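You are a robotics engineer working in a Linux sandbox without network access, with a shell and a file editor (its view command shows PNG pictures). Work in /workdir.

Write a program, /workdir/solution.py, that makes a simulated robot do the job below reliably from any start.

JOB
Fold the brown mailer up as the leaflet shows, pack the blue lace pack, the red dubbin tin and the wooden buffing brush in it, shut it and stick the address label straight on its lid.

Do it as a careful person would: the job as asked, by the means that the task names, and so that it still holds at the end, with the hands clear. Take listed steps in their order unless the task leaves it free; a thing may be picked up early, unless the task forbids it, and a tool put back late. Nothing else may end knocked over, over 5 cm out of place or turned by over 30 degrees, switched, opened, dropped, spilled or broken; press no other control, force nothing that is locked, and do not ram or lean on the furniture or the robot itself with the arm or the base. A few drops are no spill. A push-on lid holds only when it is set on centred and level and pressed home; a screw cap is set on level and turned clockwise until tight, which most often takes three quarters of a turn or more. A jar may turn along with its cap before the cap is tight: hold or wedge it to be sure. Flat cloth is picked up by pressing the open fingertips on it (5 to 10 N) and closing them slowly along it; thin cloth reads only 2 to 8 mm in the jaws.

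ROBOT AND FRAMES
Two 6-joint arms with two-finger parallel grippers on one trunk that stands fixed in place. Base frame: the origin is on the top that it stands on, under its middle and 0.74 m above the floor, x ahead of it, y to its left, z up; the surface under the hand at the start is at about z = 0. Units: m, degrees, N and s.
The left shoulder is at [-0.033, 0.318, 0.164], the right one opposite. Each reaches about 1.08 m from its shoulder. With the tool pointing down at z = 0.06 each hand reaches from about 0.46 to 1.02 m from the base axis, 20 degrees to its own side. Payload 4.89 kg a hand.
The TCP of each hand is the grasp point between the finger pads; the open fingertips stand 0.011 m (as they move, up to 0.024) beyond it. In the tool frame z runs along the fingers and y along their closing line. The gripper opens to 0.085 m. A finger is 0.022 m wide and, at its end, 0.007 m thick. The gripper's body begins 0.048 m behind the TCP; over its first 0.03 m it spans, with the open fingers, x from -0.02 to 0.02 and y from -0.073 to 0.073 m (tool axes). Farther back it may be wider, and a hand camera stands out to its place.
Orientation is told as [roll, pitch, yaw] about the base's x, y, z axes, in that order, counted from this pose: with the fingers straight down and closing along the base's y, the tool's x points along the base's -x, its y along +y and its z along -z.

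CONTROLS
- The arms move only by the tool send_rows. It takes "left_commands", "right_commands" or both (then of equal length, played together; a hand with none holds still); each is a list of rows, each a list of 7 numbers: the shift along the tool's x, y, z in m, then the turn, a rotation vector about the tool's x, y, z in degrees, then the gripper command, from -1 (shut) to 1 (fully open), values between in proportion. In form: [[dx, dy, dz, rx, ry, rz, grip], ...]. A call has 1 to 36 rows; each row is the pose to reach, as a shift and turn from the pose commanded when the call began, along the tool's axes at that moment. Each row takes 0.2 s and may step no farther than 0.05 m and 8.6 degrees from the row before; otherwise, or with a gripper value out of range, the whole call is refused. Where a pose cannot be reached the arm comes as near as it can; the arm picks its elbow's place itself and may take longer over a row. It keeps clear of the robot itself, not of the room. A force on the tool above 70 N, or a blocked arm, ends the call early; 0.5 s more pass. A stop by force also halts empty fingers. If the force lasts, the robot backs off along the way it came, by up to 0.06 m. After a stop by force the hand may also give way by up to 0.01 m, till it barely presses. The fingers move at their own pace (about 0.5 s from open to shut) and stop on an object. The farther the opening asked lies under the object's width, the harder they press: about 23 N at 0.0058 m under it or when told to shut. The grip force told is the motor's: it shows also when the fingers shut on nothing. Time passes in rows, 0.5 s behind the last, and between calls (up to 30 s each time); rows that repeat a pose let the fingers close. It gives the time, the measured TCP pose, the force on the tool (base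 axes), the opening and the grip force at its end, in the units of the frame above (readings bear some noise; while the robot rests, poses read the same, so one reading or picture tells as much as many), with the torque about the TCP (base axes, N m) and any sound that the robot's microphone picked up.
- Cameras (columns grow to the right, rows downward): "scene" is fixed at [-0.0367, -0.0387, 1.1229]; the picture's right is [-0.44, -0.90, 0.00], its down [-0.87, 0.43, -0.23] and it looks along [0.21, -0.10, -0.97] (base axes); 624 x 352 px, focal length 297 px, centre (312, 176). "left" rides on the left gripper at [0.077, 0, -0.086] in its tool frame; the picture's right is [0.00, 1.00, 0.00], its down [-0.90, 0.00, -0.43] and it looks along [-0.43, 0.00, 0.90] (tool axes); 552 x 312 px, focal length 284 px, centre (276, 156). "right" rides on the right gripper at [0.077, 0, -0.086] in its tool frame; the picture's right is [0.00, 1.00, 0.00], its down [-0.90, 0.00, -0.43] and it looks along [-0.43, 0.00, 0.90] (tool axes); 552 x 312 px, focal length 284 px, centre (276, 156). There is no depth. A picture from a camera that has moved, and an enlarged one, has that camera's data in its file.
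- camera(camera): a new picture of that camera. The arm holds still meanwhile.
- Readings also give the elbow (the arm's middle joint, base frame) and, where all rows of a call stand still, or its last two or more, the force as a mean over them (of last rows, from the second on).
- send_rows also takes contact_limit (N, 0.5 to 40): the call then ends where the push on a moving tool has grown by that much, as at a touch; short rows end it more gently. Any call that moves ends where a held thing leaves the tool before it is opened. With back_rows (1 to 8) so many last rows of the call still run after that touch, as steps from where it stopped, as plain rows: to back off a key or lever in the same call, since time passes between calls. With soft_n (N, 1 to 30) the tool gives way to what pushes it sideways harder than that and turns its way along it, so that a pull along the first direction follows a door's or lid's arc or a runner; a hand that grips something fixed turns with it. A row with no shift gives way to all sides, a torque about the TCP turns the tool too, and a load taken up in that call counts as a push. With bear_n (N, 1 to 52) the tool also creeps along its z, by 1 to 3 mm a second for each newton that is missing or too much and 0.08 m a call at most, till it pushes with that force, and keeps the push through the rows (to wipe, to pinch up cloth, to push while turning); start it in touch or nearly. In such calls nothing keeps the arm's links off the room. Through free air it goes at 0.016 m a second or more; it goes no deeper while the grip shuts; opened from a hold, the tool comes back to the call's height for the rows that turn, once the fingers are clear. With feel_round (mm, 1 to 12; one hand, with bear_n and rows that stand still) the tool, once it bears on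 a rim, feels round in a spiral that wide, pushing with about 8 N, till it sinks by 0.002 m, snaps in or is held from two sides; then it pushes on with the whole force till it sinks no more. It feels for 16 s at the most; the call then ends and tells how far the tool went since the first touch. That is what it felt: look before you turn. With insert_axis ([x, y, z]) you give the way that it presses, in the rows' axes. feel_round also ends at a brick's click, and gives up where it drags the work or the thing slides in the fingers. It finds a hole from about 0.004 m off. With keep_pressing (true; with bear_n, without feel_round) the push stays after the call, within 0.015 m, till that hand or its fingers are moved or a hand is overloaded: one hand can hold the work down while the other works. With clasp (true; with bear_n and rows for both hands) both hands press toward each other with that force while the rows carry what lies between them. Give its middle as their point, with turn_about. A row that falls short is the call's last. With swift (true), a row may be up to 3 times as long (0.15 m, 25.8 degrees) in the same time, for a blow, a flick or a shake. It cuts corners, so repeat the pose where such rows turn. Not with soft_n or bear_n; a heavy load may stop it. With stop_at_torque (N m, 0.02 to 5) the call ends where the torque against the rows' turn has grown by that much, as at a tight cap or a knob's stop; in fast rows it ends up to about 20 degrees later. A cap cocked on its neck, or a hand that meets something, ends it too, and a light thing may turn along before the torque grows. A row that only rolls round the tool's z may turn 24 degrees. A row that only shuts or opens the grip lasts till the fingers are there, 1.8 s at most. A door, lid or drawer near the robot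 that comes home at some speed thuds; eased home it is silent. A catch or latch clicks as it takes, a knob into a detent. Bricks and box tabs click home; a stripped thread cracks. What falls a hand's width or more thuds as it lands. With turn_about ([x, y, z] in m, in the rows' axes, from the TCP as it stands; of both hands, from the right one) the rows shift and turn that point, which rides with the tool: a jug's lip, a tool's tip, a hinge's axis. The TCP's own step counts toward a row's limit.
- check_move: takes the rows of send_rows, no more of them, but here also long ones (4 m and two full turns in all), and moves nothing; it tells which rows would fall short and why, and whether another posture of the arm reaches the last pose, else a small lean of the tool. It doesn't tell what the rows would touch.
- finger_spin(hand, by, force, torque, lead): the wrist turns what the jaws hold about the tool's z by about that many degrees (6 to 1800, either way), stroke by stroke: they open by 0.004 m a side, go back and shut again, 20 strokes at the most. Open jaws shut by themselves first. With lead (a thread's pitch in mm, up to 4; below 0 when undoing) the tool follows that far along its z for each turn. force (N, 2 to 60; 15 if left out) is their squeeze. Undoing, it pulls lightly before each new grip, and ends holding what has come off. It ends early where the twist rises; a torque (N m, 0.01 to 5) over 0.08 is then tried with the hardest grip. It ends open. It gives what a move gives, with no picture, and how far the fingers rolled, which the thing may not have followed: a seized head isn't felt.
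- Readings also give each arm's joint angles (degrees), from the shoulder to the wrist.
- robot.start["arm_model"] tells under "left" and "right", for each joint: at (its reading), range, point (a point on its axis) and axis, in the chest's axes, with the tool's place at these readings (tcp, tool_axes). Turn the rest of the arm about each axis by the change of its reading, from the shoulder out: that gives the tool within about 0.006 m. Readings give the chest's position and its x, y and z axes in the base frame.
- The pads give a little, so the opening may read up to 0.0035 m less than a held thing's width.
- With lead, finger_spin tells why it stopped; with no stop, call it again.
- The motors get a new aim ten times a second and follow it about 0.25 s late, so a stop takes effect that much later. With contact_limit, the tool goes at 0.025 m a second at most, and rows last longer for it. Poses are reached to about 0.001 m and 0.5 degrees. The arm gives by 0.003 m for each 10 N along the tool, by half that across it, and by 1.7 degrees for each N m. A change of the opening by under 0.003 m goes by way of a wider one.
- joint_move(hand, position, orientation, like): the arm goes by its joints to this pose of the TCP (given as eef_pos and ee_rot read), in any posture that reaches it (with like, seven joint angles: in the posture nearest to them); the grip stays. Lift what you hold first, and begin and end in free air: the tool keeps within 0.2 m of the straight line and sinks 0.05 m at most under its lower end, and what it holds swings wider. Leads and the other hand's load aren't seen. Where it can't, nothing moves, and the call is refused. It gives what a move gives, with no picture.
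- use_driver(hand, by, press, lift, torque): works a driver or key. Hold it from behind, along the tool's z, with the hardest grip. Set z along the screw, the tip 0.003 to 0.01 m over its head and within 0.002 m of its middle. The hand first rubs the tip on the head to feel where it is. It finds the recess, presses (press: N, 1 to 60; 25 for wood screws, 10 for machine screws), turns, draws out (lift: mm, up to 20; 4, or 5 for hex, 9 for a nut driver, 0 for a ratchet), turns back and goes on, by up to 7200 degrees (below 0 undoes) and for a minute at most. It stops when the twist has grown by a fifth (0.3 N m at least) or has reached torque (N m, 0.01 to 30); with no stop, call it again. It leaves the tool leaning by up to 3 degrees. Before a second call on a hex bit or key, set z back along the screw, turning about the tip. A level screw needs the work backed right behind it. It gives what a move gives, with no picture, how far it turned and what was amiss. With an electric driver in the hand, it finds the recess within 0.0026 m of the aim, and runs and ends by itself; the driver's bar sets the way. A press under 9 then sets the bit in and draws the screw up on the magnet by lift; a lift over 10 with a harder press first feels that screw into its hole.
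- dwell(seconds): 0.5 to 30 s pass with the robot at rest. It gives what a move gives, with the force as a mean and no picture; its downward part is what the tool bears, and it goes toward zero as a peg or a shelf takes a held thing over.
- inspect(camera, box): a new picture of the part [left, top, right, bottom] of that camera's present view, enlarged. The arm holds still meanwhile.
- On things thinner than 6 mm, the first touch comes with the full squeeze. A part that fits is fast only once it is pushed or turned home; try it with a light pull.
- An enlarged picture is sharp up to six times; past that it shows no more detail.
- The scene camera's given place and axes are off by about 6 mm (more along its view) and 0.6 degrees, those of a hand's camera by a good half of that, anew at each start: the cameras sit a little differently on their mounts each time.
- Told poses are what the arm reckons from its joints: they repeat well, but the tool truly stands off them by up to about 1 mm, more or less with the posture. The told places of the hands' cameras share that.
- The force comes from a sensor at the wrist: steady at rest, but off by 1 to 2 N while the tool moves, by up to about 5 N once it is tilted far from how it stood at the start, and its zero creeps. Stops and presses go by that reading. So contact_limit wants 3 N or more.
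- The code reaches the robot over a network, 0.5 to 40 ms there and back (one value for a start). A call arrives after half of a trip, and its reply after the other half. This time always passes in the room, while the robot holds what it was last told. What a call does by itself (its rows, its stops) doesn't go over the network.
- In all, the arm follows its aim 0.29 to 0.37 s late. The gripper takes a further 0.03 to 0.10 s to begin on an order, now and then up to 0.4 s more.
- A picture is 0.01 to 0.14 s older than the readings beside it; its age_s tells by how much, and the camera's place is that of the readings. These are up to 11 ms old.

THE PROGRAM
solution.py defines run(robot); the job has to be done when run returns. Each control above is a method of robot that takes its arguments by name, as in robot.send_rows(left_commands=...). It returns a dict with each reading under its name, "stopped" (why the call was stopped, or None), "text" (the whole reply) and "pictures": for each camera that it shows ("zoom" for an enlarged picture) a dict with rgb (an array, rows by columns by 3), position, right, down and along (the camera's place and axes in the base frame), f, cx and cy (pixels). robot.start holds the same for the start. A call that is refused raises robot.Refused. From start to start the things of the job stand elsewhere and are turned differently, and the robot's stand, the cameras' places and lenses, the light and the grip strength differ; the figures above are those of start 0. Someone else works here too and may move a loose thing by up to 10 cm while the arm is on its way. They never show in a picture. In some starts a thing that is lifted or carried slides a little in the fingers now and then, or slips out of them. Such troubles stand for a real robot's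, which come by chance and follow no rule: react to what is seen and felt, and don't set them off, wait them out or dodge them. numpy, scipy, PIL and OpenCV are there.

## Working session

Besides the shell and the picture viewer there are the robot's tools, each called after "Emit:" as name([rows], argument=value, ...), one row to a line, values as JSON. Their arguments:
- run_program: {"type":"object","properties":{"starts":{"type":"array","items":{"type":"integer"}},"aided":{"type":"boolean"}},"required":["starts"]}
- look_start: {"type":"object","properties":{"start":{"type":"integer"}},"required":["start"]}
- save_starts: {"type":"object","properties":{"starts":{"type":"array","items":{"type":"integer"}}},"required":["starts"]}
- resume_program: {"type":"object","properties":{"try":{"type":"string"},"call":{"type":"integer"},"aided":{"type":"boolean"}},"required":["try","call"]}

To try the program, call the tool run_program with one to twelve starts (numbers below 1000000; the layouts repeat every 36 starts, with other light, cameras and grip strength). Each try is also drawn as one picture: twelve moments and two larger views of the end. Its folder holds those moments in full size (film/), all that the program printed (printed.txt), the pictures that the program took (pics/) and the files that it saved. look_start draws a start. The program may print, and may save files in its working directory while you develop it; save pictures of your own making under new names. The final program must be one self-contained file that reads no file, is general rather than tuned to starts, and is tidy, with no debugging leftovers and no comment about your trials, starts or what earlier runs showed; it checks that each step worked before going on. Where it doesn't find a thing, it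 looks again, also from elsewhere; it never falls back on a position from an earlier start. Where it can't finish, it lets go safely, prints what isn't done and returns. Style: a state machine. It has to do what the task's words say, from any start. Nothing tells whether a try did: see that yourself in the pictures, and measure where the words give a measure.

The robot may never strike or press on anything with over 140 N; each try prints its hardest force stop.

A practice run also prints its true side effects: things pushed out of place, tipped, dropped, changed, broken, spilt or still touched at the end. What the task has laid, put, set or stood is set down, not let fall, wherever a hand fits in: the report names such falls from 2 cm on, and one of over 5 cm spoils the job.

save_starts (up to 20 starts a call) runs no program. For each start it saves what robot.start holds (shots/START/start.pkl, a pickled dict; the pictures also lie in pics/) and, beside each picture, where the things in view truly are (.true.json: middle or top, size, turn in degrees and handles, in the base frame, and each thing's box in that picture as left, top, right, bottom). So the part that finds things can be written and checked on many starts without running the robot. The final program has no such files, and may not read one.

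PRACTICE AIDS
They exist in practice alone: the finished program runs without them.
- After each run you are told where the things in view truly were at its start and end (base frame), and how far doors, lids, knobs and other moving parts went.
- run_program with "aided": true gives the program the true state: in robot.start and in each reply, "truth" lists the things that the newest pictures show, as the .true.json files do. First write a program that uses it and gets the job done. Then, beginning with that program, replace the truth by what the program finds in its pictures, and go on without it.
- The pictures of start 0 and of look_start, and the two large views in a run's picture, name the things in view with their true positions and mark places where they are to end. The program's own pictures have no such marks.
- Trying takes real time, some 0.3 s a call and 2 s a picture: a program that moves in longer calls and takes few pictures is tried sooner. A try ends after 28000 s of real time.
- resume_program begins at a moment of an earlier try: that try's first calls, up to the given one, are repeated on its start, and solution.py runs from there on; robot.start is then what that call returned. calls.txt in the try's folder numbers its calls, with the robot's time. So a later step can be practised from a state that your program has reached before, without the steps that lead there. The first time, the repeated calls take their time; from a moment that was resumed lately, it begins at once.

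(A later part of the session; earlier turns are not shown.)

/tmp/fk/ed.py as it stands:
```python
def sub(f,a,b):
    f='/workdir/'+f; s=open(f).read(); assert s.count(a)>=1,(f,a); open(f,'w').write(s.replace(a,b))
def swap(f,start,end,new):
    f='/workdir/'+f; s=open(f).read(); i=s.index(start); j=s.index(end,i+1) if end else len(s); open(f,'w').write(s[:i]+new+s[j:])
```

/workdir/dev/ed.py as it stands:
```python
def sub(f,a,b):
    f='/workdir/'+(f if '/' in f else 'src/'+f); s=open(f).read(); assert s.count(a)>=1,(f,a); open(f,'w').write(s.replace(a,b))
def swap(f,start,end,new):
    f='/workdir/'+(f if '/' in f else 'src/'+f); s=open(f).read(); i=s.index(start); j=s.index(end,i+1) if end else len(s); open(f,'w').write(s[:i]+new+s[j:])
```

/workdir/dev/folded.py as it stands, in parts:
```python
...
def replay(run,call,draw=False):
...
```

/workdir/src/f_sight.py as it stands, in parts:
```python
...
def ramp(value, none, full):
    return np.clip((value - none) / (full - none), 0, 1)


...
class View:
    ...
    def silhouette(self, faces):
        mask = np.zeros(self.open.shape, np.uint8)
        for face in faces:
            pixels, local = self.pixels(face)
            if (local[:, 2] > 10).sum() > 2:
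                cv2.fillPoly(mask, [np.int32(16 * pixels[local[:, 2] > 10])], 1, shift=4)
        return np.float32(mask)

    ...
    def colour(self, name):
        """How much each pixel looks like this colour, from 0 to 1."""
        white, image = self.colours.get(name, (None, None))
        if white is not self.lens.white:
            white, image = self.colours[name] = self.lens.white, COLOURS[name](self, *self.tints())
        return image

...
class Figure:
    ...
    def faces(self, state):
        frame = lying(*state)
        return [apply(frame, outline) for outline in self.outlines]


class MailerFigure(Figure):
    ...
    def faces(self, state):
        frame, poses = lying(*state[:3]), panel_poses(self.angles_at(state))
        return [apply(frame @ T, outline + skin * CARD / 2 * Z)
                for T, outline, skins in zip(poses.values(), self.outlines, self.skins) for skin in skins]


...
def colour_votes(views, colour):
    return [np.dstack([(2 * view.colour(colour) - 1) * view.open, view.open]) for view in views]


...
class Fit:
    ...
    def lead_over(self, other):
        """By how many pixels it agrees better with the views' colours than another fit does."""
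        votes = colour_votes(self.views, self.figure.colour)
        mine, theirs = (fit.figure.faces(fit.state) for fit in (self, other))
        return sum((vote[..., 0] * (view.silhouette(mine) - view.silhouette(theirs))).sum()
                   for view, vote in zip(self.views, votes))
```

```bash
cd /workdir; cat src/g_eyes.py
```

```text
# --------------------------------------------------------------------------
# Looking
# --------------------------------------------------------------------------

MAST_BALLS = np.vstack([np.linspace((0, 0, 100), (-167, 0, 1086), 41),
                        [(0, 0, 25), (-55, 0, 90), (0, 0, 90), (55, 0, 90)]])
MAST_RADII = np.array([24] * 41 + [54, 44, 38, 38])
BESIDE_LENS = np.array([place.get("x", 0) <= 0 for _, place in ARM])
SPRING = {"lid": 10, "outer wall": 12, "wall": 25, "wing": 25}  # by how much a crease may stay open
ROUND_A_FOOT = ((120, 200), (400, 250), (330, 680), (50, 800), (-200, 280))


def patch(x, y, radius):
    return np.array([(x, y, 0) + radius * share * heading(way) for way in range(0, 360, 45) for share in (0.4, 1)])


class Looker:
    """Takes pictures, and takes a hand's camera to where it sees a place."""

    def __init__(self, rig, room):
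        self.rig, self.room, pictures = rig, room, rig.reading["pictures"]
        self.lenses = {name: Lens(name, picture) for name, picture in pictures.items()}
        self.mounts = {name: inv(self.carrier(name)) @ camera_pose(picture) for name, picture in pictures.items()}
        self.moment, self.newest = rig.reading, {name: self.view_of(name, pictures[name]) for name in pictures}

    def carrier(self, camera):
        return self.rig.at(camera) if camera in HANDS else np.eye(4)

    def obstacles(self, camera, **arms):
        """The robot's balls and their radii, as they stand in a camera's way."""
        arms = {**{hand: self.rig.balls(hand) for hand in HANDS}, **arms}
        kept = {hand: BESIDE_LENS | (hand != camera) for hand in HANDS}
        return (np.vstack([MAST_BALLS] + [arms[hand][kept[hand]] for hand in HANDS]),
                np.concatenate([MAST_RADII] + [ARM_RADII[kept[hand]] for hand in HANDS]))

    def view_of(self, camera, picture):
        return View(self.lenses[camera], picture, *self.obstacles(camera))

    def view(self, camera):
        """What a camera sees now."""
        if self.moment is not self.rig.reading:
            self.moment, self.newest = self.rig.reading, {}
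        if camera not in self.newest:
            self.newest[camera] = self.view_of(camera, self.rig.robot.camera(camera=camera)["pictures"][camera])
        return self.newest[camera]

    def share_seen(self, camera, carrier, points, **arms):
        eye = carrier @ self.mounts[camera]
        framed = self.lenses[camera].frames(apply(inv(eye), points))
        return np.mean(framed & ~hidden(eye[:3, 3], points, *self.obstacles(camera, **arms)))

    def views_of(self, points, cameras=("scene", *HANDS)):
        """Views by the cameras that see some of the points from where they are."""
        return [self.view(camera) for camera in cameras if self.share_seen(camera, self.carrier(camera), points) > 0.08]

    def look_at(self, points, distance, hands=HANDS, unlike=(), past=()):
        """Takes a free hand's camera to a clear view of the points that is unlike the given views
        and goes past the blocks `past`. Returns a list with that view, or an empty one."""
        rig, middle, options = self.rig, points.mean(0), []
        aims = list(itertools.product(range(0, 360, 20), (-25, -12, 0, 15), (1, 0.8, 1.25)))
        for hand in (hand for hand in hands if hand not in rig.loads):
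            poses = np.array([tool((0, 0, 0), camera, lean, camera) for camera, lean, _ in aims])
            eyes = poses @ self.mounts[hand]
            poses = shifted(poses, middle - eyes[:, :3, 3] - distance * np.array(aims)[:, 2:] * eyes[:, :3, 2])
            q = joints(hand, poses)
            reached = np.flatnonzero(np.isfinite(q).all(1))
            for k in reached[self.room.travel_gap(hand, q[reached], OPEN, FAR_OFF, self.room.card()) > 20]:
                balls, eye, (_, lean, share) = arm_shape(hand, q[k], OPEN)[1], poses[k] @ self.mounts[hand], aims[k]
                cost = 2 * abs(lean + 15) + 300 * abs(share - 1) + np.abs(q[k] - rig.angles(hand)).max() / 2
                cost += 150 * (arms_gap(balls, rig.balls(OTHER[hand])) < TIGHT)
                cost -= 600 * self.share_seen(hand, poses[k], points, **{hand: balls})
                cost += 600 * np.mean(box_distance(past, np.linspace(points, eye[:3, 3], 20)[2:]).min(0) < 8)
                cost += sum(5 * max(80 - norm(turn_between(eye, view.told)), 0) for view in unlike)
                options.append((cost, hand, poses[k]))
        for _, hand, T in sorted(options, key=lambda option: option[0])[:12:3]:
            if any(rig.try_travel({hand: [(T, OPEN)]}, alone) for alone in (True, False)):
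                return [self.view(hand)]
        return []


def best_match(figure, views, low, high, guess, spread):
    """The best fit of a figure anywhere between two corners, or None."""
    fits = [(Fit(figure, views, [*spot, *guess[3:]], spread), score)
            for spot, score in (locate(figure, views, low, high) if views else []) if score > 0.25 * figure.shown]
    fits = [(fit.share + score, fit) for fit, score in fits if fit.share > figure.least_share]
    return max(fits, key=lambda pair: pair[0])[1] if fits else None


def feeder_body(views, spot):
    return Fit(FEEDER_BODY, views, spot, (2, 2, 1), (10, 6, 4))


def right_way_round(fit):
    """The feeder's label is nearly square: only its body tells which way it faces."""
    if fit.figure is not FIGURES["feeder"]:
        return fit
    fits = [Fit(fit.figure, fit.views, fit.state + (0, 0, turn), ROUGH) for turn in (0, 90, 180, 270)]
    return max(fits, key=lambda each: feeder_body(each.views, each.state).share)


class Eyes(Looker):
    """Keeps what is known of the room up to date."""

    def __init__(self, rig, room):
        super().__init__(rig, room)
        self.seen_as = {}  # the figure by which a thing was last found

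    def survey(self):
        """Looks all round the robot, with the hands high and only over what has been seen to be table."""
        room, views = self.room, [self.view(camera) for camera in self.lenses]
        balls, radii = self.obstacles("scene")
        low = balls[:, 2] < CEILING
        taken = np.vstack([balls[low, :2] + s * (radii[low, None] + 12) for s in (1, -1)])
        room.headroom = 280.0
        self.find_bounds(views, taken)
        looks = [(hand, x, s * y) for hand, s in zip(HANDS, (1, -1)) for x, y in ROUND_A_FOOT]
        for look in 2 * looks:
            if look in looks and inside(room.table, np.array(look[1:])) > -330:
                for view in self.look_at(patch(*look[1:], 150), 520, look[:1]):
                    views.append(view)
                    looks.remove(look)
                    self.find_bounds(views, taken)
        views.append(self.view("scene"))
        self.find_bounds(views, taken)
        spots = {name: self.discover(name, figure, views) for name, figure in FIGURES.items()}
        for name, spot in spots.items():
            room.put(name, spot)
        room.headroom = 0.0
        self.find_bounds(views, taken)
        self.calibrate(views)
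        self.find_bounds(views, taken)
        close = [view for view in views if view.lens.name in HANDS]
        for name, spot in spots.items():
            if name != "mailer":
                room.put(name, right_way_round(Fit(FIGURES[name], close, spot, ROUGH)).state)
        known = [face for name, spot in spots.items() for face in FIGURES[name].faces(spot)]
        room.blocks.update(clutter(close, room.table, known + [box.corners() for box in room.blocks.values()]))

    def find_bounds(self, views, taken):
        """The arms may use the space over the table, that which they took at first,
        and that on the side which the leaflet faces, where one stands to read it."""
        room = self.room
        for lens in self.lenses.values():
            lens.balance([view for view in views if view.lens is lens])
        room.table = table_extent([view for view in views if view.lens.balanced])
        free = np.vstack([taken, room.table + (0 if room.headroom else [[-25], [25]])])
        leaflet = best_match(FIGURES["leaflet"], views, *room.table, np.zeros(3), ROUGH)
        if leaflet:
            free = np.vstack([free, 1000 * np.round(heading(leaflet.state[2] - 90)[:2])])
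        room.walls = np.array([free.min(0), free.max(0)])

    def discover(self, name, figure, views):
        """A thing's spot, from the views so far or else from new ones."""
        fit = best_match(figure, views, *self.room.table, np.zeros(3), ROUGH)
        fit = fit or best_match(figure, [view for view in views if view.lens.name in HANDS], *self.room.table,
                                np.zeros(3), ROUGH)
        return (fit or self.find(name, figure, locate(figure, views, *self.room.table)[0][0], ROUGH, 10)).state

    def calibrate(self, survey):
        """Learns how the cameras sit on their mounts, from views of the flat blank."""
        room, figure, lenses = self.room, FIGURES["mailer"], list(self.lenses.values())
        for _ in range(3):
            views = []
            for hand, distance in itertools.product(HANDS, (380, 260, 320)):
                own = [view for view in views if view.lens.name == hand]
                views += self.look_at(apply(room.mailer, patch(0, 60, 170)), distance, [hand], own)
            views.append(self.view("scene"))
            fit = self.find("mailer", figure, spot_of(room.mailer), ROUGH, 10)
            stayed = spot_distance(fit.state, spot_of(room.mailer)) < 15
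            room.put("mailer", fit.state)
            if stayed:
                break
            survey = []
        for reaches in ((25, 16, 10), (8, 6, 4, 3)):
            fit = Fit(figure, survey + views, fit.state, ROUGH, reaches, lenses)
            for lens in lenses:
                own = [view.lens is lens for view in survey + views]
                lens.wobble = 0.7 if (fit.counts * fit.shares)[own].sum() > 100 else lens.wobble
        room.put("mailer", fit.state)

    def search(self, figure, views, guess, spread):
        """The best fit on the table near a guess, of a figure or else of one that the thing may have after a fall,
        and the state at which it is worth looking again. Either may be None."""
        low, high = np.clip([guess[:2] - 250, guess[:2] + 250], *self.room.table)
        for each in [figure, *figure.tumbled]:
            fit = best_match(each, views, low, high, guess, spread)
            if fit:
                return fit, fit.state
        place = red_speck(views, self.room.table) if views and figure.colour == "red" else None
        return None, None if place is None else np.array([*place, 0])

    def find_near(self, upright, state, spread, precision, past):
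        """Fits a figure near a state to within `precision`, or returns None. Where the cameras
        don't show it well enough from where they are, a hand goes to look, from several sides."""
        figure, distance = upright, 190 + 0.7 * norm(upright.marks - upright.marks.mean(0)).max()
        views, looked, misses = self.views_of(apply(lying(*state[:3]), figure.marks)), [], 0
        while True:
            fit = Fit(figure, views, state, spread) if views else None
            if fit and fit.is_sure():
                lead = fit.state
            else:
                fit, lead = self.search(upright, views, state, spread) if looked else (None, None)
            if fit and (fit.doubt() < precision or len(looked) > 2) or not fit and misses > 3:
                return fit
            figure, misses = (fit.figure, misses) if fit else (upright, misses + 1)
            state, farther = (state, 150 * (misses > 1)) if lead is None else (lead, 0)
            new = self.look_at(apply(lying(*state[:3]), figure.marks), distance + farther, unlike=looked, past=past)
            if fit and not new:
                return fit
            views, looked = (views if fit else looked[-1:]) + new, looked + new

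    def leads(self, figure, guess, spread, past):
        """Where a thing may be: at the guess, or else wherever looks all over the table show a sign of it."""
        yield guess
        (x0, y0), (x1, y1) = self.room.table
        places = dots(np.linspace(x0 + 150, x1 - 150, 3), np.arange(y0 + 150, y1, 340), 0)[:, :2]
        for place in sorted(places, key=lambda place: norm(place - guess[:2])):
            for view in self.look_at(patch(*place, 150), 500, past=past):
                _, lead = self.search(figure, [view], np.array([*place, *guess[2:]]), spread)
                if lead is not None:
                    yield lead

    def find(self, name, figure, guess, spread, precision, past=()):
        for lead in self.leads(figure, np.array(guess, float), spread, past):
            fit = self.find_near(figure, lead, spread, precision, past)
            if fit:
                return right_way_round(fit)
        raise Lost(f"the {name} is nowhere to be seen")

    def find_thing(self, name, precision):
        """Finds the feeder, the board or one of the goods again. Returns how far it has moved."""
        room, before = self.room, spot_of(self.room.frames[name])
        for _ in range(2):
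            level = room.frames[name][2, 3]
            figure = goods_figure(name, level) if name in GOODS else FIGURES[name]
            fit = self.find(name, figure, spot_of(room.frames[name]), ROUGH, precision, room.card())
            spot, self.seen_as[name] = fit.state, fit.figure
            room.put(name, (*spot[:2], before[2] + wrap(spot[2] - before[2], figure.period)))
            if room.frames[name][2, 3] == level:
                break
        return spot_distance(spot_of(room.frames[name]), before)

    def sees_in_place(self, name, hand):
        """Whether one of the goods still lies where it did, as a hand astride it sees it."""
        spot = spot_of(self.room.frames[name])[:2]
        (found, _), *_ = locate(self.seen_as[name], [self.view(hand)], spot - 60, spot + 60)
        return norm(found[:2] - spot) < 13

    def sees_packed(self, name):
        """Whether one of the goods lies in the mailer. Its walls may hide a part of it."""
        room, figure, place = self.room, goods_figure(name, CARD), spot_of(self.room.frames[name])
        marks = apply(lying(*place), figure.marks)
        for look in (lambda: self.views_of(marks, HANDS), lambda: self.look_at(marks, 260, past=room.card())):
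            views = look() if room.level_at(place) == CARD else []
            for spot, score in locate(figure, views, place[:2] - 25, place[:2] + 25)[:1] if views else []:
                if score > 0.3 and room.level_at(spot) == CARD:
                    return True
        self.find_thing(name, 5)
        return room.frames[name][2, 3] == CARD

    def mailer_guess(self, folds, angles):
        """The mailer's figure, its state as last seen and how far that may be off."""
        figure = MailerFigure(angles, folds)
        return (figure, np.array([*spot_of(self.room.mailer), *(figure.angles.get(name, 0) for name in figure.loose)]),
                np.array([8, 8, 3, *figure.loose.values()]))

    def adopt(self, fit):
        self.room.put("mailer", fit.state)
        self.room.angles = fit.figure.angles_at(fit.state)

    def find_mailer(self, precision=2.2):
        self.adopt(self.find("mailer", *self.mailer_guess(self.room.folds, self.room.angles), precision))

    def check_mailer(self, **held):
        """Makes sure, without moving, that the mailer is where it was, if with some creases held at other angles."""
        figure, guess, spread = self.mailer_guess(self.room.folds, {**self.room.angles, **held})
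        marks = apply(self.room.mailer, figure.marks)
        for cameras in (HANDS, ("scene", *HANDS)):
            views = self.views_of(marks, cameras)
            fit = Fit(figure, views, guess, spread / 4, (12, 8, 5, 3)) if views else None
            if fit and fit.is_sure() and fit.doubt() < 2.2:
                break
        if fit and fit.counts.sum() > 25:
            if fit.share < 0.45 or spot_distance(fit.state[:3], guess[:3]) > 9:
                raise Moved("the mailer has moved")
            self.room.put("mailer", fit.state)

    def sees_folded(self, result):
        """Finds how far the creases have gone toward a step's result, and tells whether that is far enough."""
        def reached(fit):
            return all(fit.figure.angles_at(fit.state)[name] > angle - spring for name, angle in result.items()
                       for kind, spring in SPRING.items() if name.endswith(kind))

        room, fits = self.room, []
        guesses = [self.mailer_guess({**room.folds, **result}, {**room.angles, **result})]
        for share in (0.5, 0):
            partly = {name: share * angle + (1 - share) * room.angles.get(name, 0) for name, angle in result.items()}
            guesses.append(self.mailer_guess(room.folds, {**room.angles, **partly}))
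        telling = np.vstack([apply(room.mailer @ panel_poses(figure.angles)[name], PANELS[name][2])
                             for figure, _, _ in guesses for name in result])
        views, looked = self.views_of(apply(room.mailer, guesses[0][0].marks)), []
        for attempt in range(3):
            if attempt:
                looked += self.look_at(telling, 360, unlike=looked)
            seen = looked if len(looked) > 1 else views + looked
            fits = [Fit(figure, seen, guess, spread) for figure, guess, spread in guesses if seen]
            if looked and not any(fit.is_sure() for fit in fits):
                fits = [best_match(figure, seen, guess[:2] - 150, guess[:2] + 150, guess, spread) or fit
                        for fit, (figure, guess, spread) in zip(fits, guesses)]
            leads = [250] + [fit.lead_over(fits[0]) for fit in fits[1:]]
            if fits and fits[0].is_sure() and reached(fits[0]) and leads[1] < 250 and leads[2] < -250:
                break
        if not fits:
            raise Trouble("no camera gets a view of the mailer")
        self.adopt(fits[np.argmax(leads)])
        return reached(fits[np.argmax(leads)])

    def sees_ears_in(self, ears):
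        """Whether bare table shows wherever these ears would stand if they were still out."""
        room, looked = self.room, []
        before, room.angles = room.angles, {**room.angles, **ears}
        self.find_mailer(4)
        angles = {**room.angles, **ears}
        places = [[apply(room.mailer @ panel_poses({**angles, ear: angle})[ear], PANELS[ear][2])
                   for angle in range(-75, 31, 15)] for ear in ears]
        outlines, (x0, y0), (x1, y1) = np.reshape(places, (-1, 3)), *room.table
        table = along_outline(np.array([(x0, y0, 0), (x1, y0, 0), (x1, y1, 0), (x0, y1, 0)]), 20)
        things = [apply(room.mailer @ T, along_outline(PANELS[name][2], 10)) for name, T in panel_poses(angles).items()]
        things += [face for name in ("leaflet", "board") for face in FIGURES[name].faces(spot_of(room.frames[name]))]
        counts, views = np.zeros((*np.shape(places)[:2], 2)), self.views_of(outlines, HANDS)
        for attempt in range(3):
            if attempt:
                views = self.look_at(outlines, 260, unlike=looked)
                looked += views
            for view in views:
                bare = view.open * view.silhouette([table]) * (1 - cv2.dilate(view.silhouette(things), np.ones((15, 15))))
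                votes = np.dstack([bare * (view.colour("brown") > 0.7), bare])
                counts += [[votes[view.silhouette([face]) > 0].sum(0) for face in faces] for faces in places]
            if (np.median(counts[..., 1], 1) > 250).all():
                break
        out = (counts[..., 0] > 0.8 * counts[..., 1] + 40).any(1)
        room.angles.update({ear: before.get(ear, 0) if is_out else 85 for ear, is_out in zip(ears, out)})
        return not out.any()

    def check_feeder(self, hand):
        """Makes sure, from beside it, that the feeder is where it was."""
        fit = feeder_body([self.view(hand)], spot_of(self.room.frames["feeder"]))
        if fit.counts.sum() > 20 and fit.share < 0.2:
            raise Moved("the feeder has moved")

    def find_stuck_label(self):
        """The label's spot on the lid, in the mailer's frame, or None."""
        place, views = self.room.mailer @ pose((*LABEL_AT[:2], 0)), []
        for _ in range(2):
            views += self.look_at(apply(place, STUCK_LABEL.blanks), 260, unlike=views)
            fit = best_match(STUCK_LABEL, views, place[:2, 3] - 70, place[:2, 3] + 70, np.zeros(3), ROUGH)
            if fit:
                self.find_mailer()
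                x, y, yaw = spot_of(inv(self.room.mailer) @ lying(*fit.state))
                return x, y, wrap(yaw, 180)
        return None
```

```bash
cd /workdir; cat src/h_job.py
```

```text
# --------------------------------------------------------------------------
# The job, as a state machine
# --------------------------------------------------------------------------

TRIES = 8  # setbacks in a row after which the job is given up
PAPER = 0.15  # the least that the fingers' gap reads with the label between them
TASKS = {"left inner wall": "fold up the left side", "right inner wall": "fold up the right side",
         **{name: f"pack the {name}" for name in GOODS},
         "lid": "shut the mailer", "label": "stick the label on", "smoothing": "press the label down"}


class Job:
    """Each state is a method that returns the next one:

    survey -> plan -> (drag -> plan) -> one of the steps -> verify -> plan ... -> finish

    A Trouble in any of them leads to recover, which frees the hands and goes back to survey,
    verify or plan, or on to finish where it has come too often."""

    def __init__(self, robot):
        self.robot, self.room = robot, Room()
        self.rig = Rig(robot, self.room)
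        self.eyes = Eyes(self.rig, self.room)
        self.itinerary, self.way, self.haul, self.tried = [], None, None, None
        self.surveyed, self.hauls_made, self.setbacks, self.label_spot = False, 0, 0, None
        self.steps = {"front wall": self.front_wall, "lift lid": self.lift_lid, "back wall": self.back_wall,
                      "ears": self.ears, "side": self.side, "pack": self.pick, "wing": self.wing, "shut": self.shut,
                      "label": self.peel, "smooth": self.smooth}

    def run(self):
        state = self.survey
        while state:
            try:
                state = state()
            except (Trouble, self.robot.Refused, ValueError, LookupError) as trouble:
                print(f"{state.__name__}: {trouble}")
                self.note(trouble)
                state = self.recover if self.setbacks < 3 * TRIES else self.finish

    def note(self, trouble):
        room = self.room
        self.setbacks += TRIES if isinstance(trouble, Lost) else 1
        room.tight += 4 * isinstance(trouble, Cramped)
        if self.tried and not isinstance(trouble, Moved):
            cost = 1000 if isinstance(trouble, Cramped) else 200 * bool(self.tried.helps)
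            room.shunned.append((self.tried.name, spot_of(room.mailer), cost))
        self.tried = None

    # ---- Parts that the states share

    def placed(self, keys):
        return [(self.room.mailer @ T, gap) for T, gap in keys]

    def play(self, hand, keys, speed=80.0, **options):
        return self.rig.move({hand: self.placed(keys)}, speed, **options)

    def arrive(self, strokes, alone=False):
        self.rig.travel({hand: self.placed(stroke.keys()) for hand, stroke in strokes.items()}, alone)

    def take_hold(self, hand, stroke, force=25.0):
        self.play(hand, stroke.legs["come"])
        if "on" in stroke.legs:
            self.rig.press(hand, self.placed(stroke.legs["on"])[0], force)
        if "shut" in stroke.legs:
            self.rig.fingers(hand, 0)

    def let_go(self, hand, stroke):
        if "shut" in stroke.legs:
            self.rig.fingers(hand, stroke.legs["leave"][0][1])
        self.play(hand, stroke.legs["leave"], 150)

    def begin(self, job="hold", force=25.0):
        """Both hands come to the mailer and the helper takes hold. Returns the working hand and its legs."""
        way = self.way
        self.arrive({way.helper: way.helps[job], way.hand: way.work})
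        self.eyes.check_mailer()
        self.take_hold(way.helper, way.helps[job], force)
        self.eyes.check_mailer(**{"front wall": 90} if "shut" in way.helps[job].legs else {})
        self.rig.rehearse(way.hand, self.placed(way.work.keys(way.step.helps[job][1])))
        way.begun = True
        return way.hand, way.legs

    def deliver(self):
        """Takes what the hand holds to the mailer, also where that has been moved meanwhile."""
        way, room = self.way, self.room
        for _ in range(3):
            self.arrive({way.hand: way.work})
            before = spot_of(room.mailer)
            self.eyes.find_mailer()
            if spot_distance(spot_of(room.mailer), before) < 12:
                return
            refit = rate_step(room, [way.step.only(way.work)], room.mailer[None], 0)[1][0]
            if refit is None:
                break
            way.helps = refit.helps
        raise Moved("the mailer has moved")

    def end(self):
        self.let_go(self.way.helper, self.way.helps["hold"])
        return self.verify

    # ---- The states

    def survey(self):
        self.eyes.survey()
        self.surveyed = True
        return self.plan

    def plan(self):
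        room = self.room
        stage = next((steps for steps in (folding_steps, packing_steps, closing_steps) if steps(room, room.folds)), None)
        if stage is None:
            return self.finish
        expected = spot_of(room.mailer)
        self.eyes.find_mailer()
        if not self.itinerary or spot_distance(spot_of(room.mailer), expected) > 25:
            self.itinerary = plan_stage(room, stage)
        result, aim = self.itinerary[0]
        steps = [step for step in stage(room, room.folds) if result in (None, step.result)]
        self.haul, self.way = plan_step(room, steps, 900 if self.hauls_made else 400, aim)
        if self.haul:
            return self.drag
        if self.way:
            self.hauls_made, self.tried = 0, self.way.step
            return self.steps[self.way.step.name]
        if room.tight <= SNUG:
            raise Trouble("there is no room for the hands")
        self.itinerary, room.tight = [], room.tight - 4
        return self.plan

    def drag(self):
        rig, (hand, stroke, frames) = self.rig, self.haul
        self.hauls_made += 1
        if self.hauls_made > 16:
            raise Trouble("the mailer does not come to where there is room")
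        over, gap = stroke.keys()[0]
        rig.travel({hand: [(frame @ over, gap) for frame in frames]})
        self.eyes.check_mailer()
        if "push" in stroke.legs:
            self.play(hand, stroke.legs["come"])
            on, held = self.placed(stroke.legs["on"])[0], stroke.legs["push"][0][0]
            level = 0.0 if self.room.folds else rig.feel(hand, on) + 1
            poses = [shifted(T, level * Z) for T in (on[0], *(frames @ held))]
        elif stroke.only_presses():
            self.take_hold(hand, stroke, 16)
            places = apply(frames, stroke.bears[0])
            poses = shifted(rig.aim[hand], (places[1:] - places[0]) / CREEP)
        else:
            self.take_hold(hand, stroke)
            poses = frames[1:] @ inv(self.room.mailer) @ rig.aim[hand]
        keys = [(T, 0.0 if "shut" in stroke.legs else gap) for T in poses]
        try:
            if stroke.only_presses():
                rig.slide(hand, keys, 14)
            else:
                rig.move({hand: keys}, 85)
        finally:
            self.room.put("mailer", spot_of(rig.aim[hand] @ inv(poses[-1]) @ frames[-1]))
            self.let_go(hand, stroke)
        return self.plan

    def front_wall(self):
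        def play(name, speed):
            rig.move({hand: [(shifted(T, shift), gap) for T, gap in self.placed(legs[name])]}, speed)

        rig, (hand, legs) = self.rig, self.begin(force=42)
        self.play(hand, legs["come"])
        inward, shift = self.room.mailer[:3, 1], rig.feel(hand, self.placed(legs["on"])[0]) * Z
        play("off", 70)
        for _ in range(4):
            shift += 0.7 * inward - 0.5 * Z
            play("aside", 70)
            free = rig.force(hand)
            play("lift", 12)
            if (free - rig.force(hand)) @ inward > 4:
                break
        play("fold", 50)
        rig.dwell(8)
        play("leave", 100)
        return self.end()

    def lift_lid(self):
        helper, hold, tip = self.way.helper, self.way.helps["hold"], self.way.helps.get("tip")
        hand, legs = self.begin("tip" if tip else "hold")
        if tip:
            self.play(helper, tip.legs["tip"], 30)
        self.play(hand, legs["come"] + legs["rest"])
        if tip:
            self.play(helper, tip.legs["shut"], 30)
            self.let_go(helper, tip)
            self.arrive({helper: hold}, alone=True)
            self.take_hold(helper, hold)
        self.play(hand, legs["lift"], 125)
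        self.rig.dwell(5)
        self.play(hand, legs["leave"], 150)
        return self.end()

    def back_wall(self):
        hand, legs = self.begin()
        self.play(hand, legs["come"] + legs["fold"], 120)
        self.rig.dwell(11)
        self.play(hand, legs["leave"], 150)
        return self.end()

    def ears(self):
        hand, legs = self.begin()
        self.play(hand, legs["come"] + legs["sweep"] + legs["leave"], 125)
        return self.end()

    def side(self):
        (hand, legs), helper, hold = self.begin(), self.way.helper, self.way.helps["hold"]
        self.play(hand, legs["come"], 130)
        if "under" in legs:
            self.play(helper, hold.legs["tip"], 30)
            self.play(hand, legs["under"], 125)
            self.play(helper, hold.legs["shut"], 30)
        self.play(hand, legs["lift"], 125)
        self.play(hand, legs["curl"] + legs["roll"], 40)
        return self.latch

    def latch(self):
        """The fingers bring the tabs over their slots, and the palm presses them home."""
        rig, hand, legs = self.rig, self.way.hand, self.way.legs
        for gap in (8.0, 6.0, 4.0):
            self.play(hand, legs["squeeze"], 10)
            rig.fingers(hand, gap)
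            rig.press(hand, (self.placed(legs["home"])[0][0], gap), 28)
            rig.move({hand: [(rig.at(hand), gap)]})
            rig.fingers(hand, 30)
            self.play(hand, legs["leave"][:1])
            if "click" in rig.heard:
                break
        self.play(hand, legs["leave"][1:], 150)
        return self.end()

    def pick(self):
        rig, room, way = self.rig, self.room, self.way
        hand, (name,) = way.hand, way.step.result
        fetch, (width, length, height) = way.work.fetch.changed(inv(room.frames[name])), GOODS[name]
        for _ in range(2):
            rig.travel({hand: fetch.changed(room.frames[name]).keys() + self.placed(way.work.keys())})
            if self.eyes.find_thing(name, 2.5) > 20:
                raise Moved(f"the {name} has moved")
        fingertips = apply(room.frames[name] @ fetch.legs["come"][-1][0], dots((-12, 12), (-width / 2 - 22, width / 2 + 22), 20))
        ledge = max(room.level_at(tip) for tip in fingertips) - room.frames[name][2, 3]
        way.taken = fetch.changed(shifted(room.frames[name], max(ledge - 3, 0) * Z)).legs
        way.begun = True
        rig.move({hand: way.taken["come"][:-1]}, 80)
        touched = rig.move({hand: way.taken["come"][-1:]}, 20, contact_limit=7)
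        if touched or self.setbacks < TRIES / 2 and not self.eyes.sees_in_place(name, hand):
            raise Moved(f"the {name} is not between the fingers")
        if not rig.grip(hand, width):
            raise Trouble(f"the fingers did not shut on the {name}")
        middles = [(0, y, height / 2) for y in np.linspace(-1, 1, 3) * (length - width) / 2]
        rig.loads[hand] = apply(inv(goods_grip(name)), middles), 28
        del room.blocks[name]
        rig.move({hand: way.taken["leave"]}, 80)
        return self.stow

    def stow(self):
        rig, way = self.rig, self.way
        hand, legs, (name,) = way.hand, way.legs, way.step.result
        self.deliver()
        if rig.squeeze(hand) < 3:
            raise Trouble(f"the {name} has slipped out")
        self.play(hand, legs["come"], 70)
        self.play(hand, legs["down"], 25, contact_limit=8)
        rig.unload(hand)
        self.room.frames[name] = self.room.mailer @ pose((*PACKED_AT[name], CARD))
        rig.fingers(hand, legs["leave"][0][1])
        self.play(hand, legs["leave"][1:], 80)
        return self.verify

    def wing(self):
        hand, legs = self.begin()
        self.play(hand, legs["fold"], 70)
        self.rig.dwell(4)
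        self.play(hand, legs["leave"], 100)
        return self.end()

    def shut(self):
        rig, (hand, legs) = self.rig, self.begin()
        self.play(hand, legs["take"], 120)
        rig.fingers(hand, 0)
        self.play(hand, legs["crease"], 40)
        rig.dwell(2)
        self.play(hand, legs["ease"], 60)
        rig.fingers(hand, 30)
        for name, speed in (("over", 120), ("guide", 45), ("close", 40)):
            self.play(hand, legs[name], speed)
        rig.dwell(4)
        self.play(hand, legs["leave"], 100)
        return self.end()

    def peel(self):
        rig, room, way = self.rig, self.room, self.way
        hand, fetch = way.hand, way.work.fetch.changed(inv(room.frames["label"]))
        self.eyes.look_at(apply(room.frames["feeder"], FIGURES["feeder"].marks), 220, [hand])
        if self.eyes.find_thing("feeder", 1.8) > 12:
            raise Moved("the feeder has moved")
        peel = fetch.changed(room.frames["label"])
        rig.travel({hand: peel.keys() + self.placed(way.work.keys())})
        self.eyes.check_feeder(hand)
        rig.rehearse(hand, peel.keys())
        rig.move({hand: peel.legs["come"]}, 60)
        rig.fingers(hand, 0)
        rig.move({hand: peel.legs["peel"]}, 30)
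        rig.move({hand: peel.legs["leave"]}, 80)
        if rig.opening(hand) < PAPER:
            raise Trouble("the fingers did not get the label")
        way.begun, way.taken = True, peel.legs
        rig.loads[hand] = apply(inv(fetch.legs["come"][-1][0]), dots((-25, 25), (-22, 22), -10)), 38
        return self.stick

    def stick(self):
        way = self.way
        self.deliver()
        self.rig.unload(way.hand)
        self.play(way.hand, way.legs["come"] + way.legs["lay"], 45, settle=2)
        if self.rig.try_travel({way.helper: self.placed(way.helps["hold"].keys())}, alone=True):
            self.take_hold(way.helper, way.helps["hold"], 15)
        self.play(way.hand, way.legs["free"], 15)
        self.play(way.hand, way.legs["leave"], 25)
        self.rig.back_off(way.helper, 0)
        return self.verify

    def smooth(self):
        rig, hand, legs = self.rig, self.way.hand, self.way.legs
        self.arrive({hand: self.way.work})
        self.eyes.check_mailer()
        for T, gap in self.placed(legs["dabs"]):
            rig.move({hand: [(shifted(T, 14 * Z), gap)]}, 60, settle=2)
            rig.press(hand, (T, gap), 12)
            rig.move({hand: [(shifted(T, 14 * Z), gap)]})
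        self.play(hand, legs["leave"])
        return self.verify

    def verify(self):
        room, step, self.way = self.room, self.way.step, None
        if step.name == "pack":
            worked = self.eyes.sees_packed(*step.result)
        elif step.name == "ears":
            worked = self.eyes.sees_ears_in(step.result)
        elif step.name in ("label", "smooth"):
            self.label_spot = self.eyes.find_stuck_label()
            worked = self.label_spot is not None
        else:
            worked = self.eyes.sees_folded(step.result) and (step.name != "side" or "click" in self.rig.heard)
        if not worked:
            raise Trouble(f"the step '{step.name}' did not work")
        room.folds.update(step.result)
        for name in step.result:
            room.blocks.pop(name, None)
        self.itinerary, self.setbacks, self.tried, self.rig.heard = self.itinerary[1:], 0, None, ""
        room.tight = min(room.tight, TIGHT) if self.itinerary else TIGHT
        return self.plan

    def recover(self):
        way, self.itinerary, self.hauls_made = self.way, [], 0
        if self.rig.loads:
            self.put_back(way)
        for wider, hand in itertools.product((16, 0), (way.hand, way.helper) if way else HANDS):
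            self.rig.back_off(hand, wider)
        if self.setbacks >= TRIES:
            return self.finish
        return self.verify if way and way.begun else self.plan if self.surveyed else self.survey

    def put_back(self, way):
        """What the hand still holds is set down where it was taken, or else straight below."""
        rig, hand, (name,) = self.rig, way.hand, way.step.result
        holds = rig.squeeze(hand) > 3
        if holds:
            rig.try_travel({hand: way.taken["leave"]})
        rig.unload(hand)
        if name in GOODS:
            self.room.put(name, spot_of(rig.aim[hand] @ inv(goods_grip(name))))
        if holds:
            rig.nudge(hand, (way.taken["come"][-1][0][2, 3] - rig.aim[hand][2, 3]) * Z, contact_limit=6)

    def finish(self):
        undone = [task for flag, task in TASKS.items() if flag not in self.room.folds]
        if self.label_spot and abs(self.label_spot[2]) > 5:
            undone.append(f"set the label straight (it is {abs(self.label_spot[2]):.0f} degrees off)")
        print("Not done: " + "; ".join(undone) if undone else "The parcel is packed, shut and labelled.")


def run(robot):
    Job(robot).run()
```

```bash
cd /workdir/dev; cat > /tmp/e11.py <<'EOF'
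from ed import *
sub('f_sight.py','''        """By how many pixels it agrees better with the views' colours than another fit does."""
        votes = colour_votes(self.views, self.figure.colour)
        mine, theirs = (fit.figure.faces(fit.state) for fit in (self, other))
        return sum((vote[..., 0] * (view.silhouette(mine) - view.silhouette(theirs))).sum()
                   for view, vote in zip(self.views, votes))''','''        """By how many pixels it agrees better with the views than another fit does. Only the full colour counts for it."""
        mine, theirs = (fit.figure.faces(fit.state) for fit in (self, other))
        return sum(((2 * ramp(view.colour(self.figure.colour), 0.55, 0.95) - 1) * view.open
                    * (view.silhouette(mine) - view.silhouette(theirs))).sum() for view in self.views)''')
EOF
cat > /tmp/fo.py <<'EOF'
from folded import *
for r,c in [('088_start200',392),('088_start194',361),('088_start197',434),('088_start197',457),('088_start212',399),('087_start205',94),('087_start205',121),('087_start205',167),('085_start178',566)]:
    try: replay('../runs/'+r,c)
    except Exception as e: print(r,c,'ERR',repr(e))
EOF
cat build.sh; ./build.sh t_rec.py >/dev/null 2>&1 || (cd ..; dev/build.sh dev/t_rec.py); python - < /tmp/fo.py; echo ----; python - < /tmp/e11.py; (cd ..; dev/build.sh dev/t_rec.py); python - < /tmp/fo.py
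```

```text
#!/bin/bash
# build.sh            -> clean solution.py ; build.sh - < test.py -> with dev aids and the test's run()
cd /workdir; cat src/*.py dev/aid.py > dev/lib.py
if [ $# -eq 0 ]; then cat src/*.py > solution.py; else cat dev/lib.py "$@" > solution.py; fi
200 392 89,92,-2,1,90,88 0.86s 0 | 89,92,-2,1,44,88 0.86s 12 | 89,92,-2,1,17,88 0.88s 126
200 392 89,92,-2,0,90,88 0.89s 0 | 89,92,-2,0,90,88 0.90s -15 | 90,92,-2,0,17,87 0.79s 266
200 392 91,91,-2,0,90,90 0.67s 0 | 90,92,-1,-3,48,86 0.59s 143 | 90,92,-1,-2,1,86 0.52 504
194 361 90,92,-2,1,92,83 0.93s 0 | 90,92,-1,1,43,83 0.93s -34 | 90,92,-2,1,16,83 0.90s -3
194 361 90,91,-2,1,92,88 0.88s 0 | 90,91,-2,1,87,89 0.88s -51 | 90,91,-1,1,16,88 0.82s 189
194 361 91,92,-2,1,90,89 0.69s 0 | 91,92,-2,0,43,89 0.63s 119 | 90,90,1,-1,1,88 0.52 263
197 434 90,91,-1,-3,90,83 0.82s 0 | 90,91,-1,-3,43,84 0.82s -52 | 90,91,-1,-3,10,85 0.81s 24
197 434 90,91,-2,2,92,88 0.77s 0 | 90,91,-1,-1,41,86 0.73s 476 | 90,91,-1,-1,10,86 0.72s 636
197 434 88,94,-3,-1,91,91 0.77s 0 | 88,94,-3,-4,51,88 0.62s 23 | 88,92,1,-5,1,86 0.56s 311
197 457 90,91,-1,-4,90,84 0.76s 0 | 90,91,-1,-4,42,84 0.78s -24 | 90,91,-1,-4,12,84 0.76s 73
197 457 90,91,-3,2,96,89 0.76s 0 | 90,91,-1,0,44,87 0.72s 424 | 90,91,-1,-0,12,87 0.71s 639
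197 457 88,93,-3,-0,95,91 0.81s 0 | 88,93,-3,-2,54,89 0.68s 79 | 88,91,1,-2,1,88 0.57s 368
212 399 90,91,-1,-2,90,88 0.83s 0 | 90,91,-1,-2,61,88 0.86s 65 | 90,91,-1,-2,3,88 0.84s 33
212 399 90,91,-2,2,92,91 0.82s 0 | 90,91,-2,2,87,91 0.80s 119 | 90,91,-1,1,20,90 0.75s 629
212 399 90,91,-0,-1,91,90 0.61s 0 | 90,91,0,-2,45,90 0.56s 208 | 90,91,0,-1,2,90 0.52 407
205 94 39,-3,0 0.55 0 | 38,-5,0 0.55s 400 | 0,1,1 0.82s 5507
205 94 37,-5,-7 0.49 0 | 1,0,2 0.87s 6689 | 0,1,1 0.85s 6804
205 94 42,-4,-10 0.56s 0 | 3,1,0 0.90s 2358 | 1,1,0 0.86s 2463
205 121 40,-3,0 0.56s 0 | 39,-7,0 0.55 480 | 0,1,1 0.84s 5483
205 121 4,-1,-1 0.80s 0 | 0,0,2 0.87s 309 | 0,0,2 0.87s 316
205 121 41,-5,-17 0.56s 0 | 3,2,-0 0.89s 2056 | 2,2,0 0.89s 2091
205 167 81,-9,-4 0.63s 0 | 9,1,0 0.84s 29379 | 9,2,0 0.84s 29396
205 167 80,-2,-4 0.58s 0 | 9,1,1 0.87s 42221 | 9,1,1 0.87s 42214
205 167 87,-0,4 0.31 0 | 7,3,5 0.92s 25186 | 6,3,6 0.91s 25180
178 566 85,91,88 0.99s 0 | 85,90,39,96,76,90 0.97s -1526 | 85,91,9,0,76,90 0.75s -24925
178 566 85,91,87 0.99s 0 | 85,91,62,49,75,90 0.75s -31934 | 85,91,9,0,98,105 0.77s -25626
178 566 85,90,88 0.97s 0 | 85,91,63,49,75,90 0.69s -8648 | 85,89,3,13,99,103 0.64s -6948
----
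200 392 89,92,-2,1,90,88 0.86s 0 | 89,92,-2,1,44,88 0.86s 0 | 89,92,-2,1,17,88 0.88s -79
200 392 89,92,-2,0,90,88 0.89s 0 | 89,92,-2,0,90,88 0.90s -10 | 90,92,-2,0,17,87 0.79s -928
200 392 91,91,-2,0,90,90 0.67s 0 | 90,92,-1,-3,48,86 0.59s -852 | 90,92,-1,-2,1,86 0.52 -1130
194 361 90,92,-2,1,92,83 0.93s 0 | 90,92,-1,1,43,83 0.93s -35 | 90,92,-2,1,16,83 0.90s -166
194 361 90,91,-2,1,92,88 0.88s 0 | 90,91,-2,1,87,89 0.88s -65 | 90,91,-1,1,16,88 0.82s -1096
194 361 91,92,-2,1,90,89 0.69s 0 | 91,92,-2,0,43,89 0.63s -846 | 90,90,1,-1,1,88 0.52 -1390
197 434 90,91,-1,-3,90,83 0.82s 0 | 90,91,-1,-3,43,84 0.82s -70 | 90,91,-1,-3,10,85 0.81s -122
197 434 90,91,-2,2,92,88 0.77s 0 | 90,91,-1,-1,41,86 0.73s -415 | 90,91,-1,-1,10,86 0.72s -381
197 434 88,94,-3,-1,91,91 0.77s 0 | 88,94,-3,-4,51,88 0.62s -810 | 88,92,1,-5,1,86 0.56s -1156
197 457 90,91,-1,-4,90,84 0.76s 0 | 90,91,-1,-4,42,84 0.78s -45 | 90,91,-1,-4,12,84 0.76s -30
197 457 90,91,-3,2,96,89 0.76s 0 | 90,91,-1,0,44,87 0.72s -471 | 90,91,-1,-0,12,87 0.71s -342
197 457 88,93,-3,-0,95,91 0.81s 0 | 88,93,-3,-2,54,89 0.68s -794 | 88,91,1,-2,1,88 0.57s -1203
212 399 90,91,-1,-2,90,88 0.83s 0 | 90,91,-1,-2,61,88 0.86s 48 | 90,91,-1,-2,3,88 0.84s -58
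212 399 90,91,-2,2,92,91 0.82s 0 | 90,91,-2,2,87,91 0.80s 127 | 90,91,-1,1,20,90 0.75s -348
212 399 90,91,-0,-1,91,90 0.61s 0 | 90,91,0,-2,45,90 0.56s -671 | 90,91,0,-1,2,90 0.52 -1195
205 94 39,-3,0 0.55 0 | 38,-5,0 0.55s 350 | 0,1,1 0.82s 5765
205 94 37,-5,-7 0.49 0 | 1,0,2 0.87s 6762 | 0,1,1 0.85s 7003
205 94 42,-4,-10 0.56s 0 | 3,1,0 0.90s 2127 | 1,1,0 0.86s 2343
205 121 40,-3,0 0.56s 0 | 39,-7,0 0.55 534 | 0,1,1 0.84s 5653
205 121 4,-1,-1 0.80s 0 | 0,0,2 0.87s 66 | 0,0,2 0.87s 83
205 121 41,-5,-17 0.56s 0 | 3,2,-0 0.89s 1764 | 2,2,0 0.89s 1824
205 167 81,-9,-4 0.63s 0 | 9,1,0 0.84s 29633 | 9,2,0 0.84s 29644
205 167 80,-2,-4 0.58s 0 | 9,1,1 0.87s 42109 | 9,1,1 0.87s 42096
205 167 87,-0,4 0.31 0 | 7,3,5 0.92s 24468 | 6,3,6 0.91s 24475
178 566 85,91,88 0.99s 0 | 85,90,39,96,76,90 0.97s -1844 | 85,91,9,0,76,90 0.75s -31141
178 566 85,91,87 0.99s 0 | 85,91,62,49,75,90 0.75s -32327 | 85,91,9,0,98,105 0.77s -31825
178 566 85,90,88 0.97s 0 | 85,91,63,49,75,90 0.69s -8731 | 85,89,3,13,99,103 0.64s -7134
```

```bash
cd /workdir; cut -c1-220 runs/088_start210/trace.txt | head -70
```

```text
#0 t0 survey table -145,-870,670,1125 walls -1000,-895,695,1150 ['-40,950', '185,995'] l(1,-3,-0) b(-1,-1,-0) f(1,-1,1) lp(-1,-0,-1) dt(-1,-1,14) bb(-1,1,-1) @14,-224,-71 p19 c32
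#38 t99 plan @14,-224,-71 p0 c164
#38 t99 drag l_ to -0,-184,-68 p1 c0
#47 t143 plan @2,-186,-67 p3 c0
#50 t143 front_wall r ERR(-0,-3,1) p4 c0
#68 t182 verify fw=88 rfe=-27 lfe=-18 p3 c0
#71 t182 plan @5,-188,-68 p0 c3
#71 t182 drag l> to 5,-188,88 p1 c1
#81 t216 plan @-3,-178,87 p2 c3
#83 t216 drag r> to 37,-178,99 p2 c0
#92 t235 plan @36,-178,99 p3 c4
#95 t235 lift_lid r p4 c0
#111 t275 verify bw=44 lfe=-0 p4 c2
#117 t283 plan !!Trouble: there is no room for the hands [] @37,-179,99 p1 c2
#118 t283 recover p0 c0
#118 t283 plan !!Trouble: there is no room for the hands [] @37,-179,99 p0 c7
#118 t283 recover p0 c0
#118 t283 plan !!Trouble: there is no room for the hands [] @37,-179,99 p0 c6
#118 t283 recover p0 c0
#118 t283 plan !!Trouble: there is no room for the hands [] @37,-179,99 p0 c6
#118 t283 recover p0 c0
#118 t283 plan !!Trouble: there is no room for the hands [] @37,-179,99 p0 c5
#118 t283 recover p0 c0
#118 t283 plan !!Trouble: there is no room for the hands [] @37,-179,99 p0 c5
#118 t283 recover p0 c0
#118 t283 plan !!Trouble: there is no room for the hands [] @37,-179,99 p0 c5
#118 t283 recover p0 c0
#118 t283 plan !!Trouble: there is no room for the hands [] @37,-179,99 p0 c6
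#118 t283 recover p0 c0
#118 t283 finish p0 c0
```

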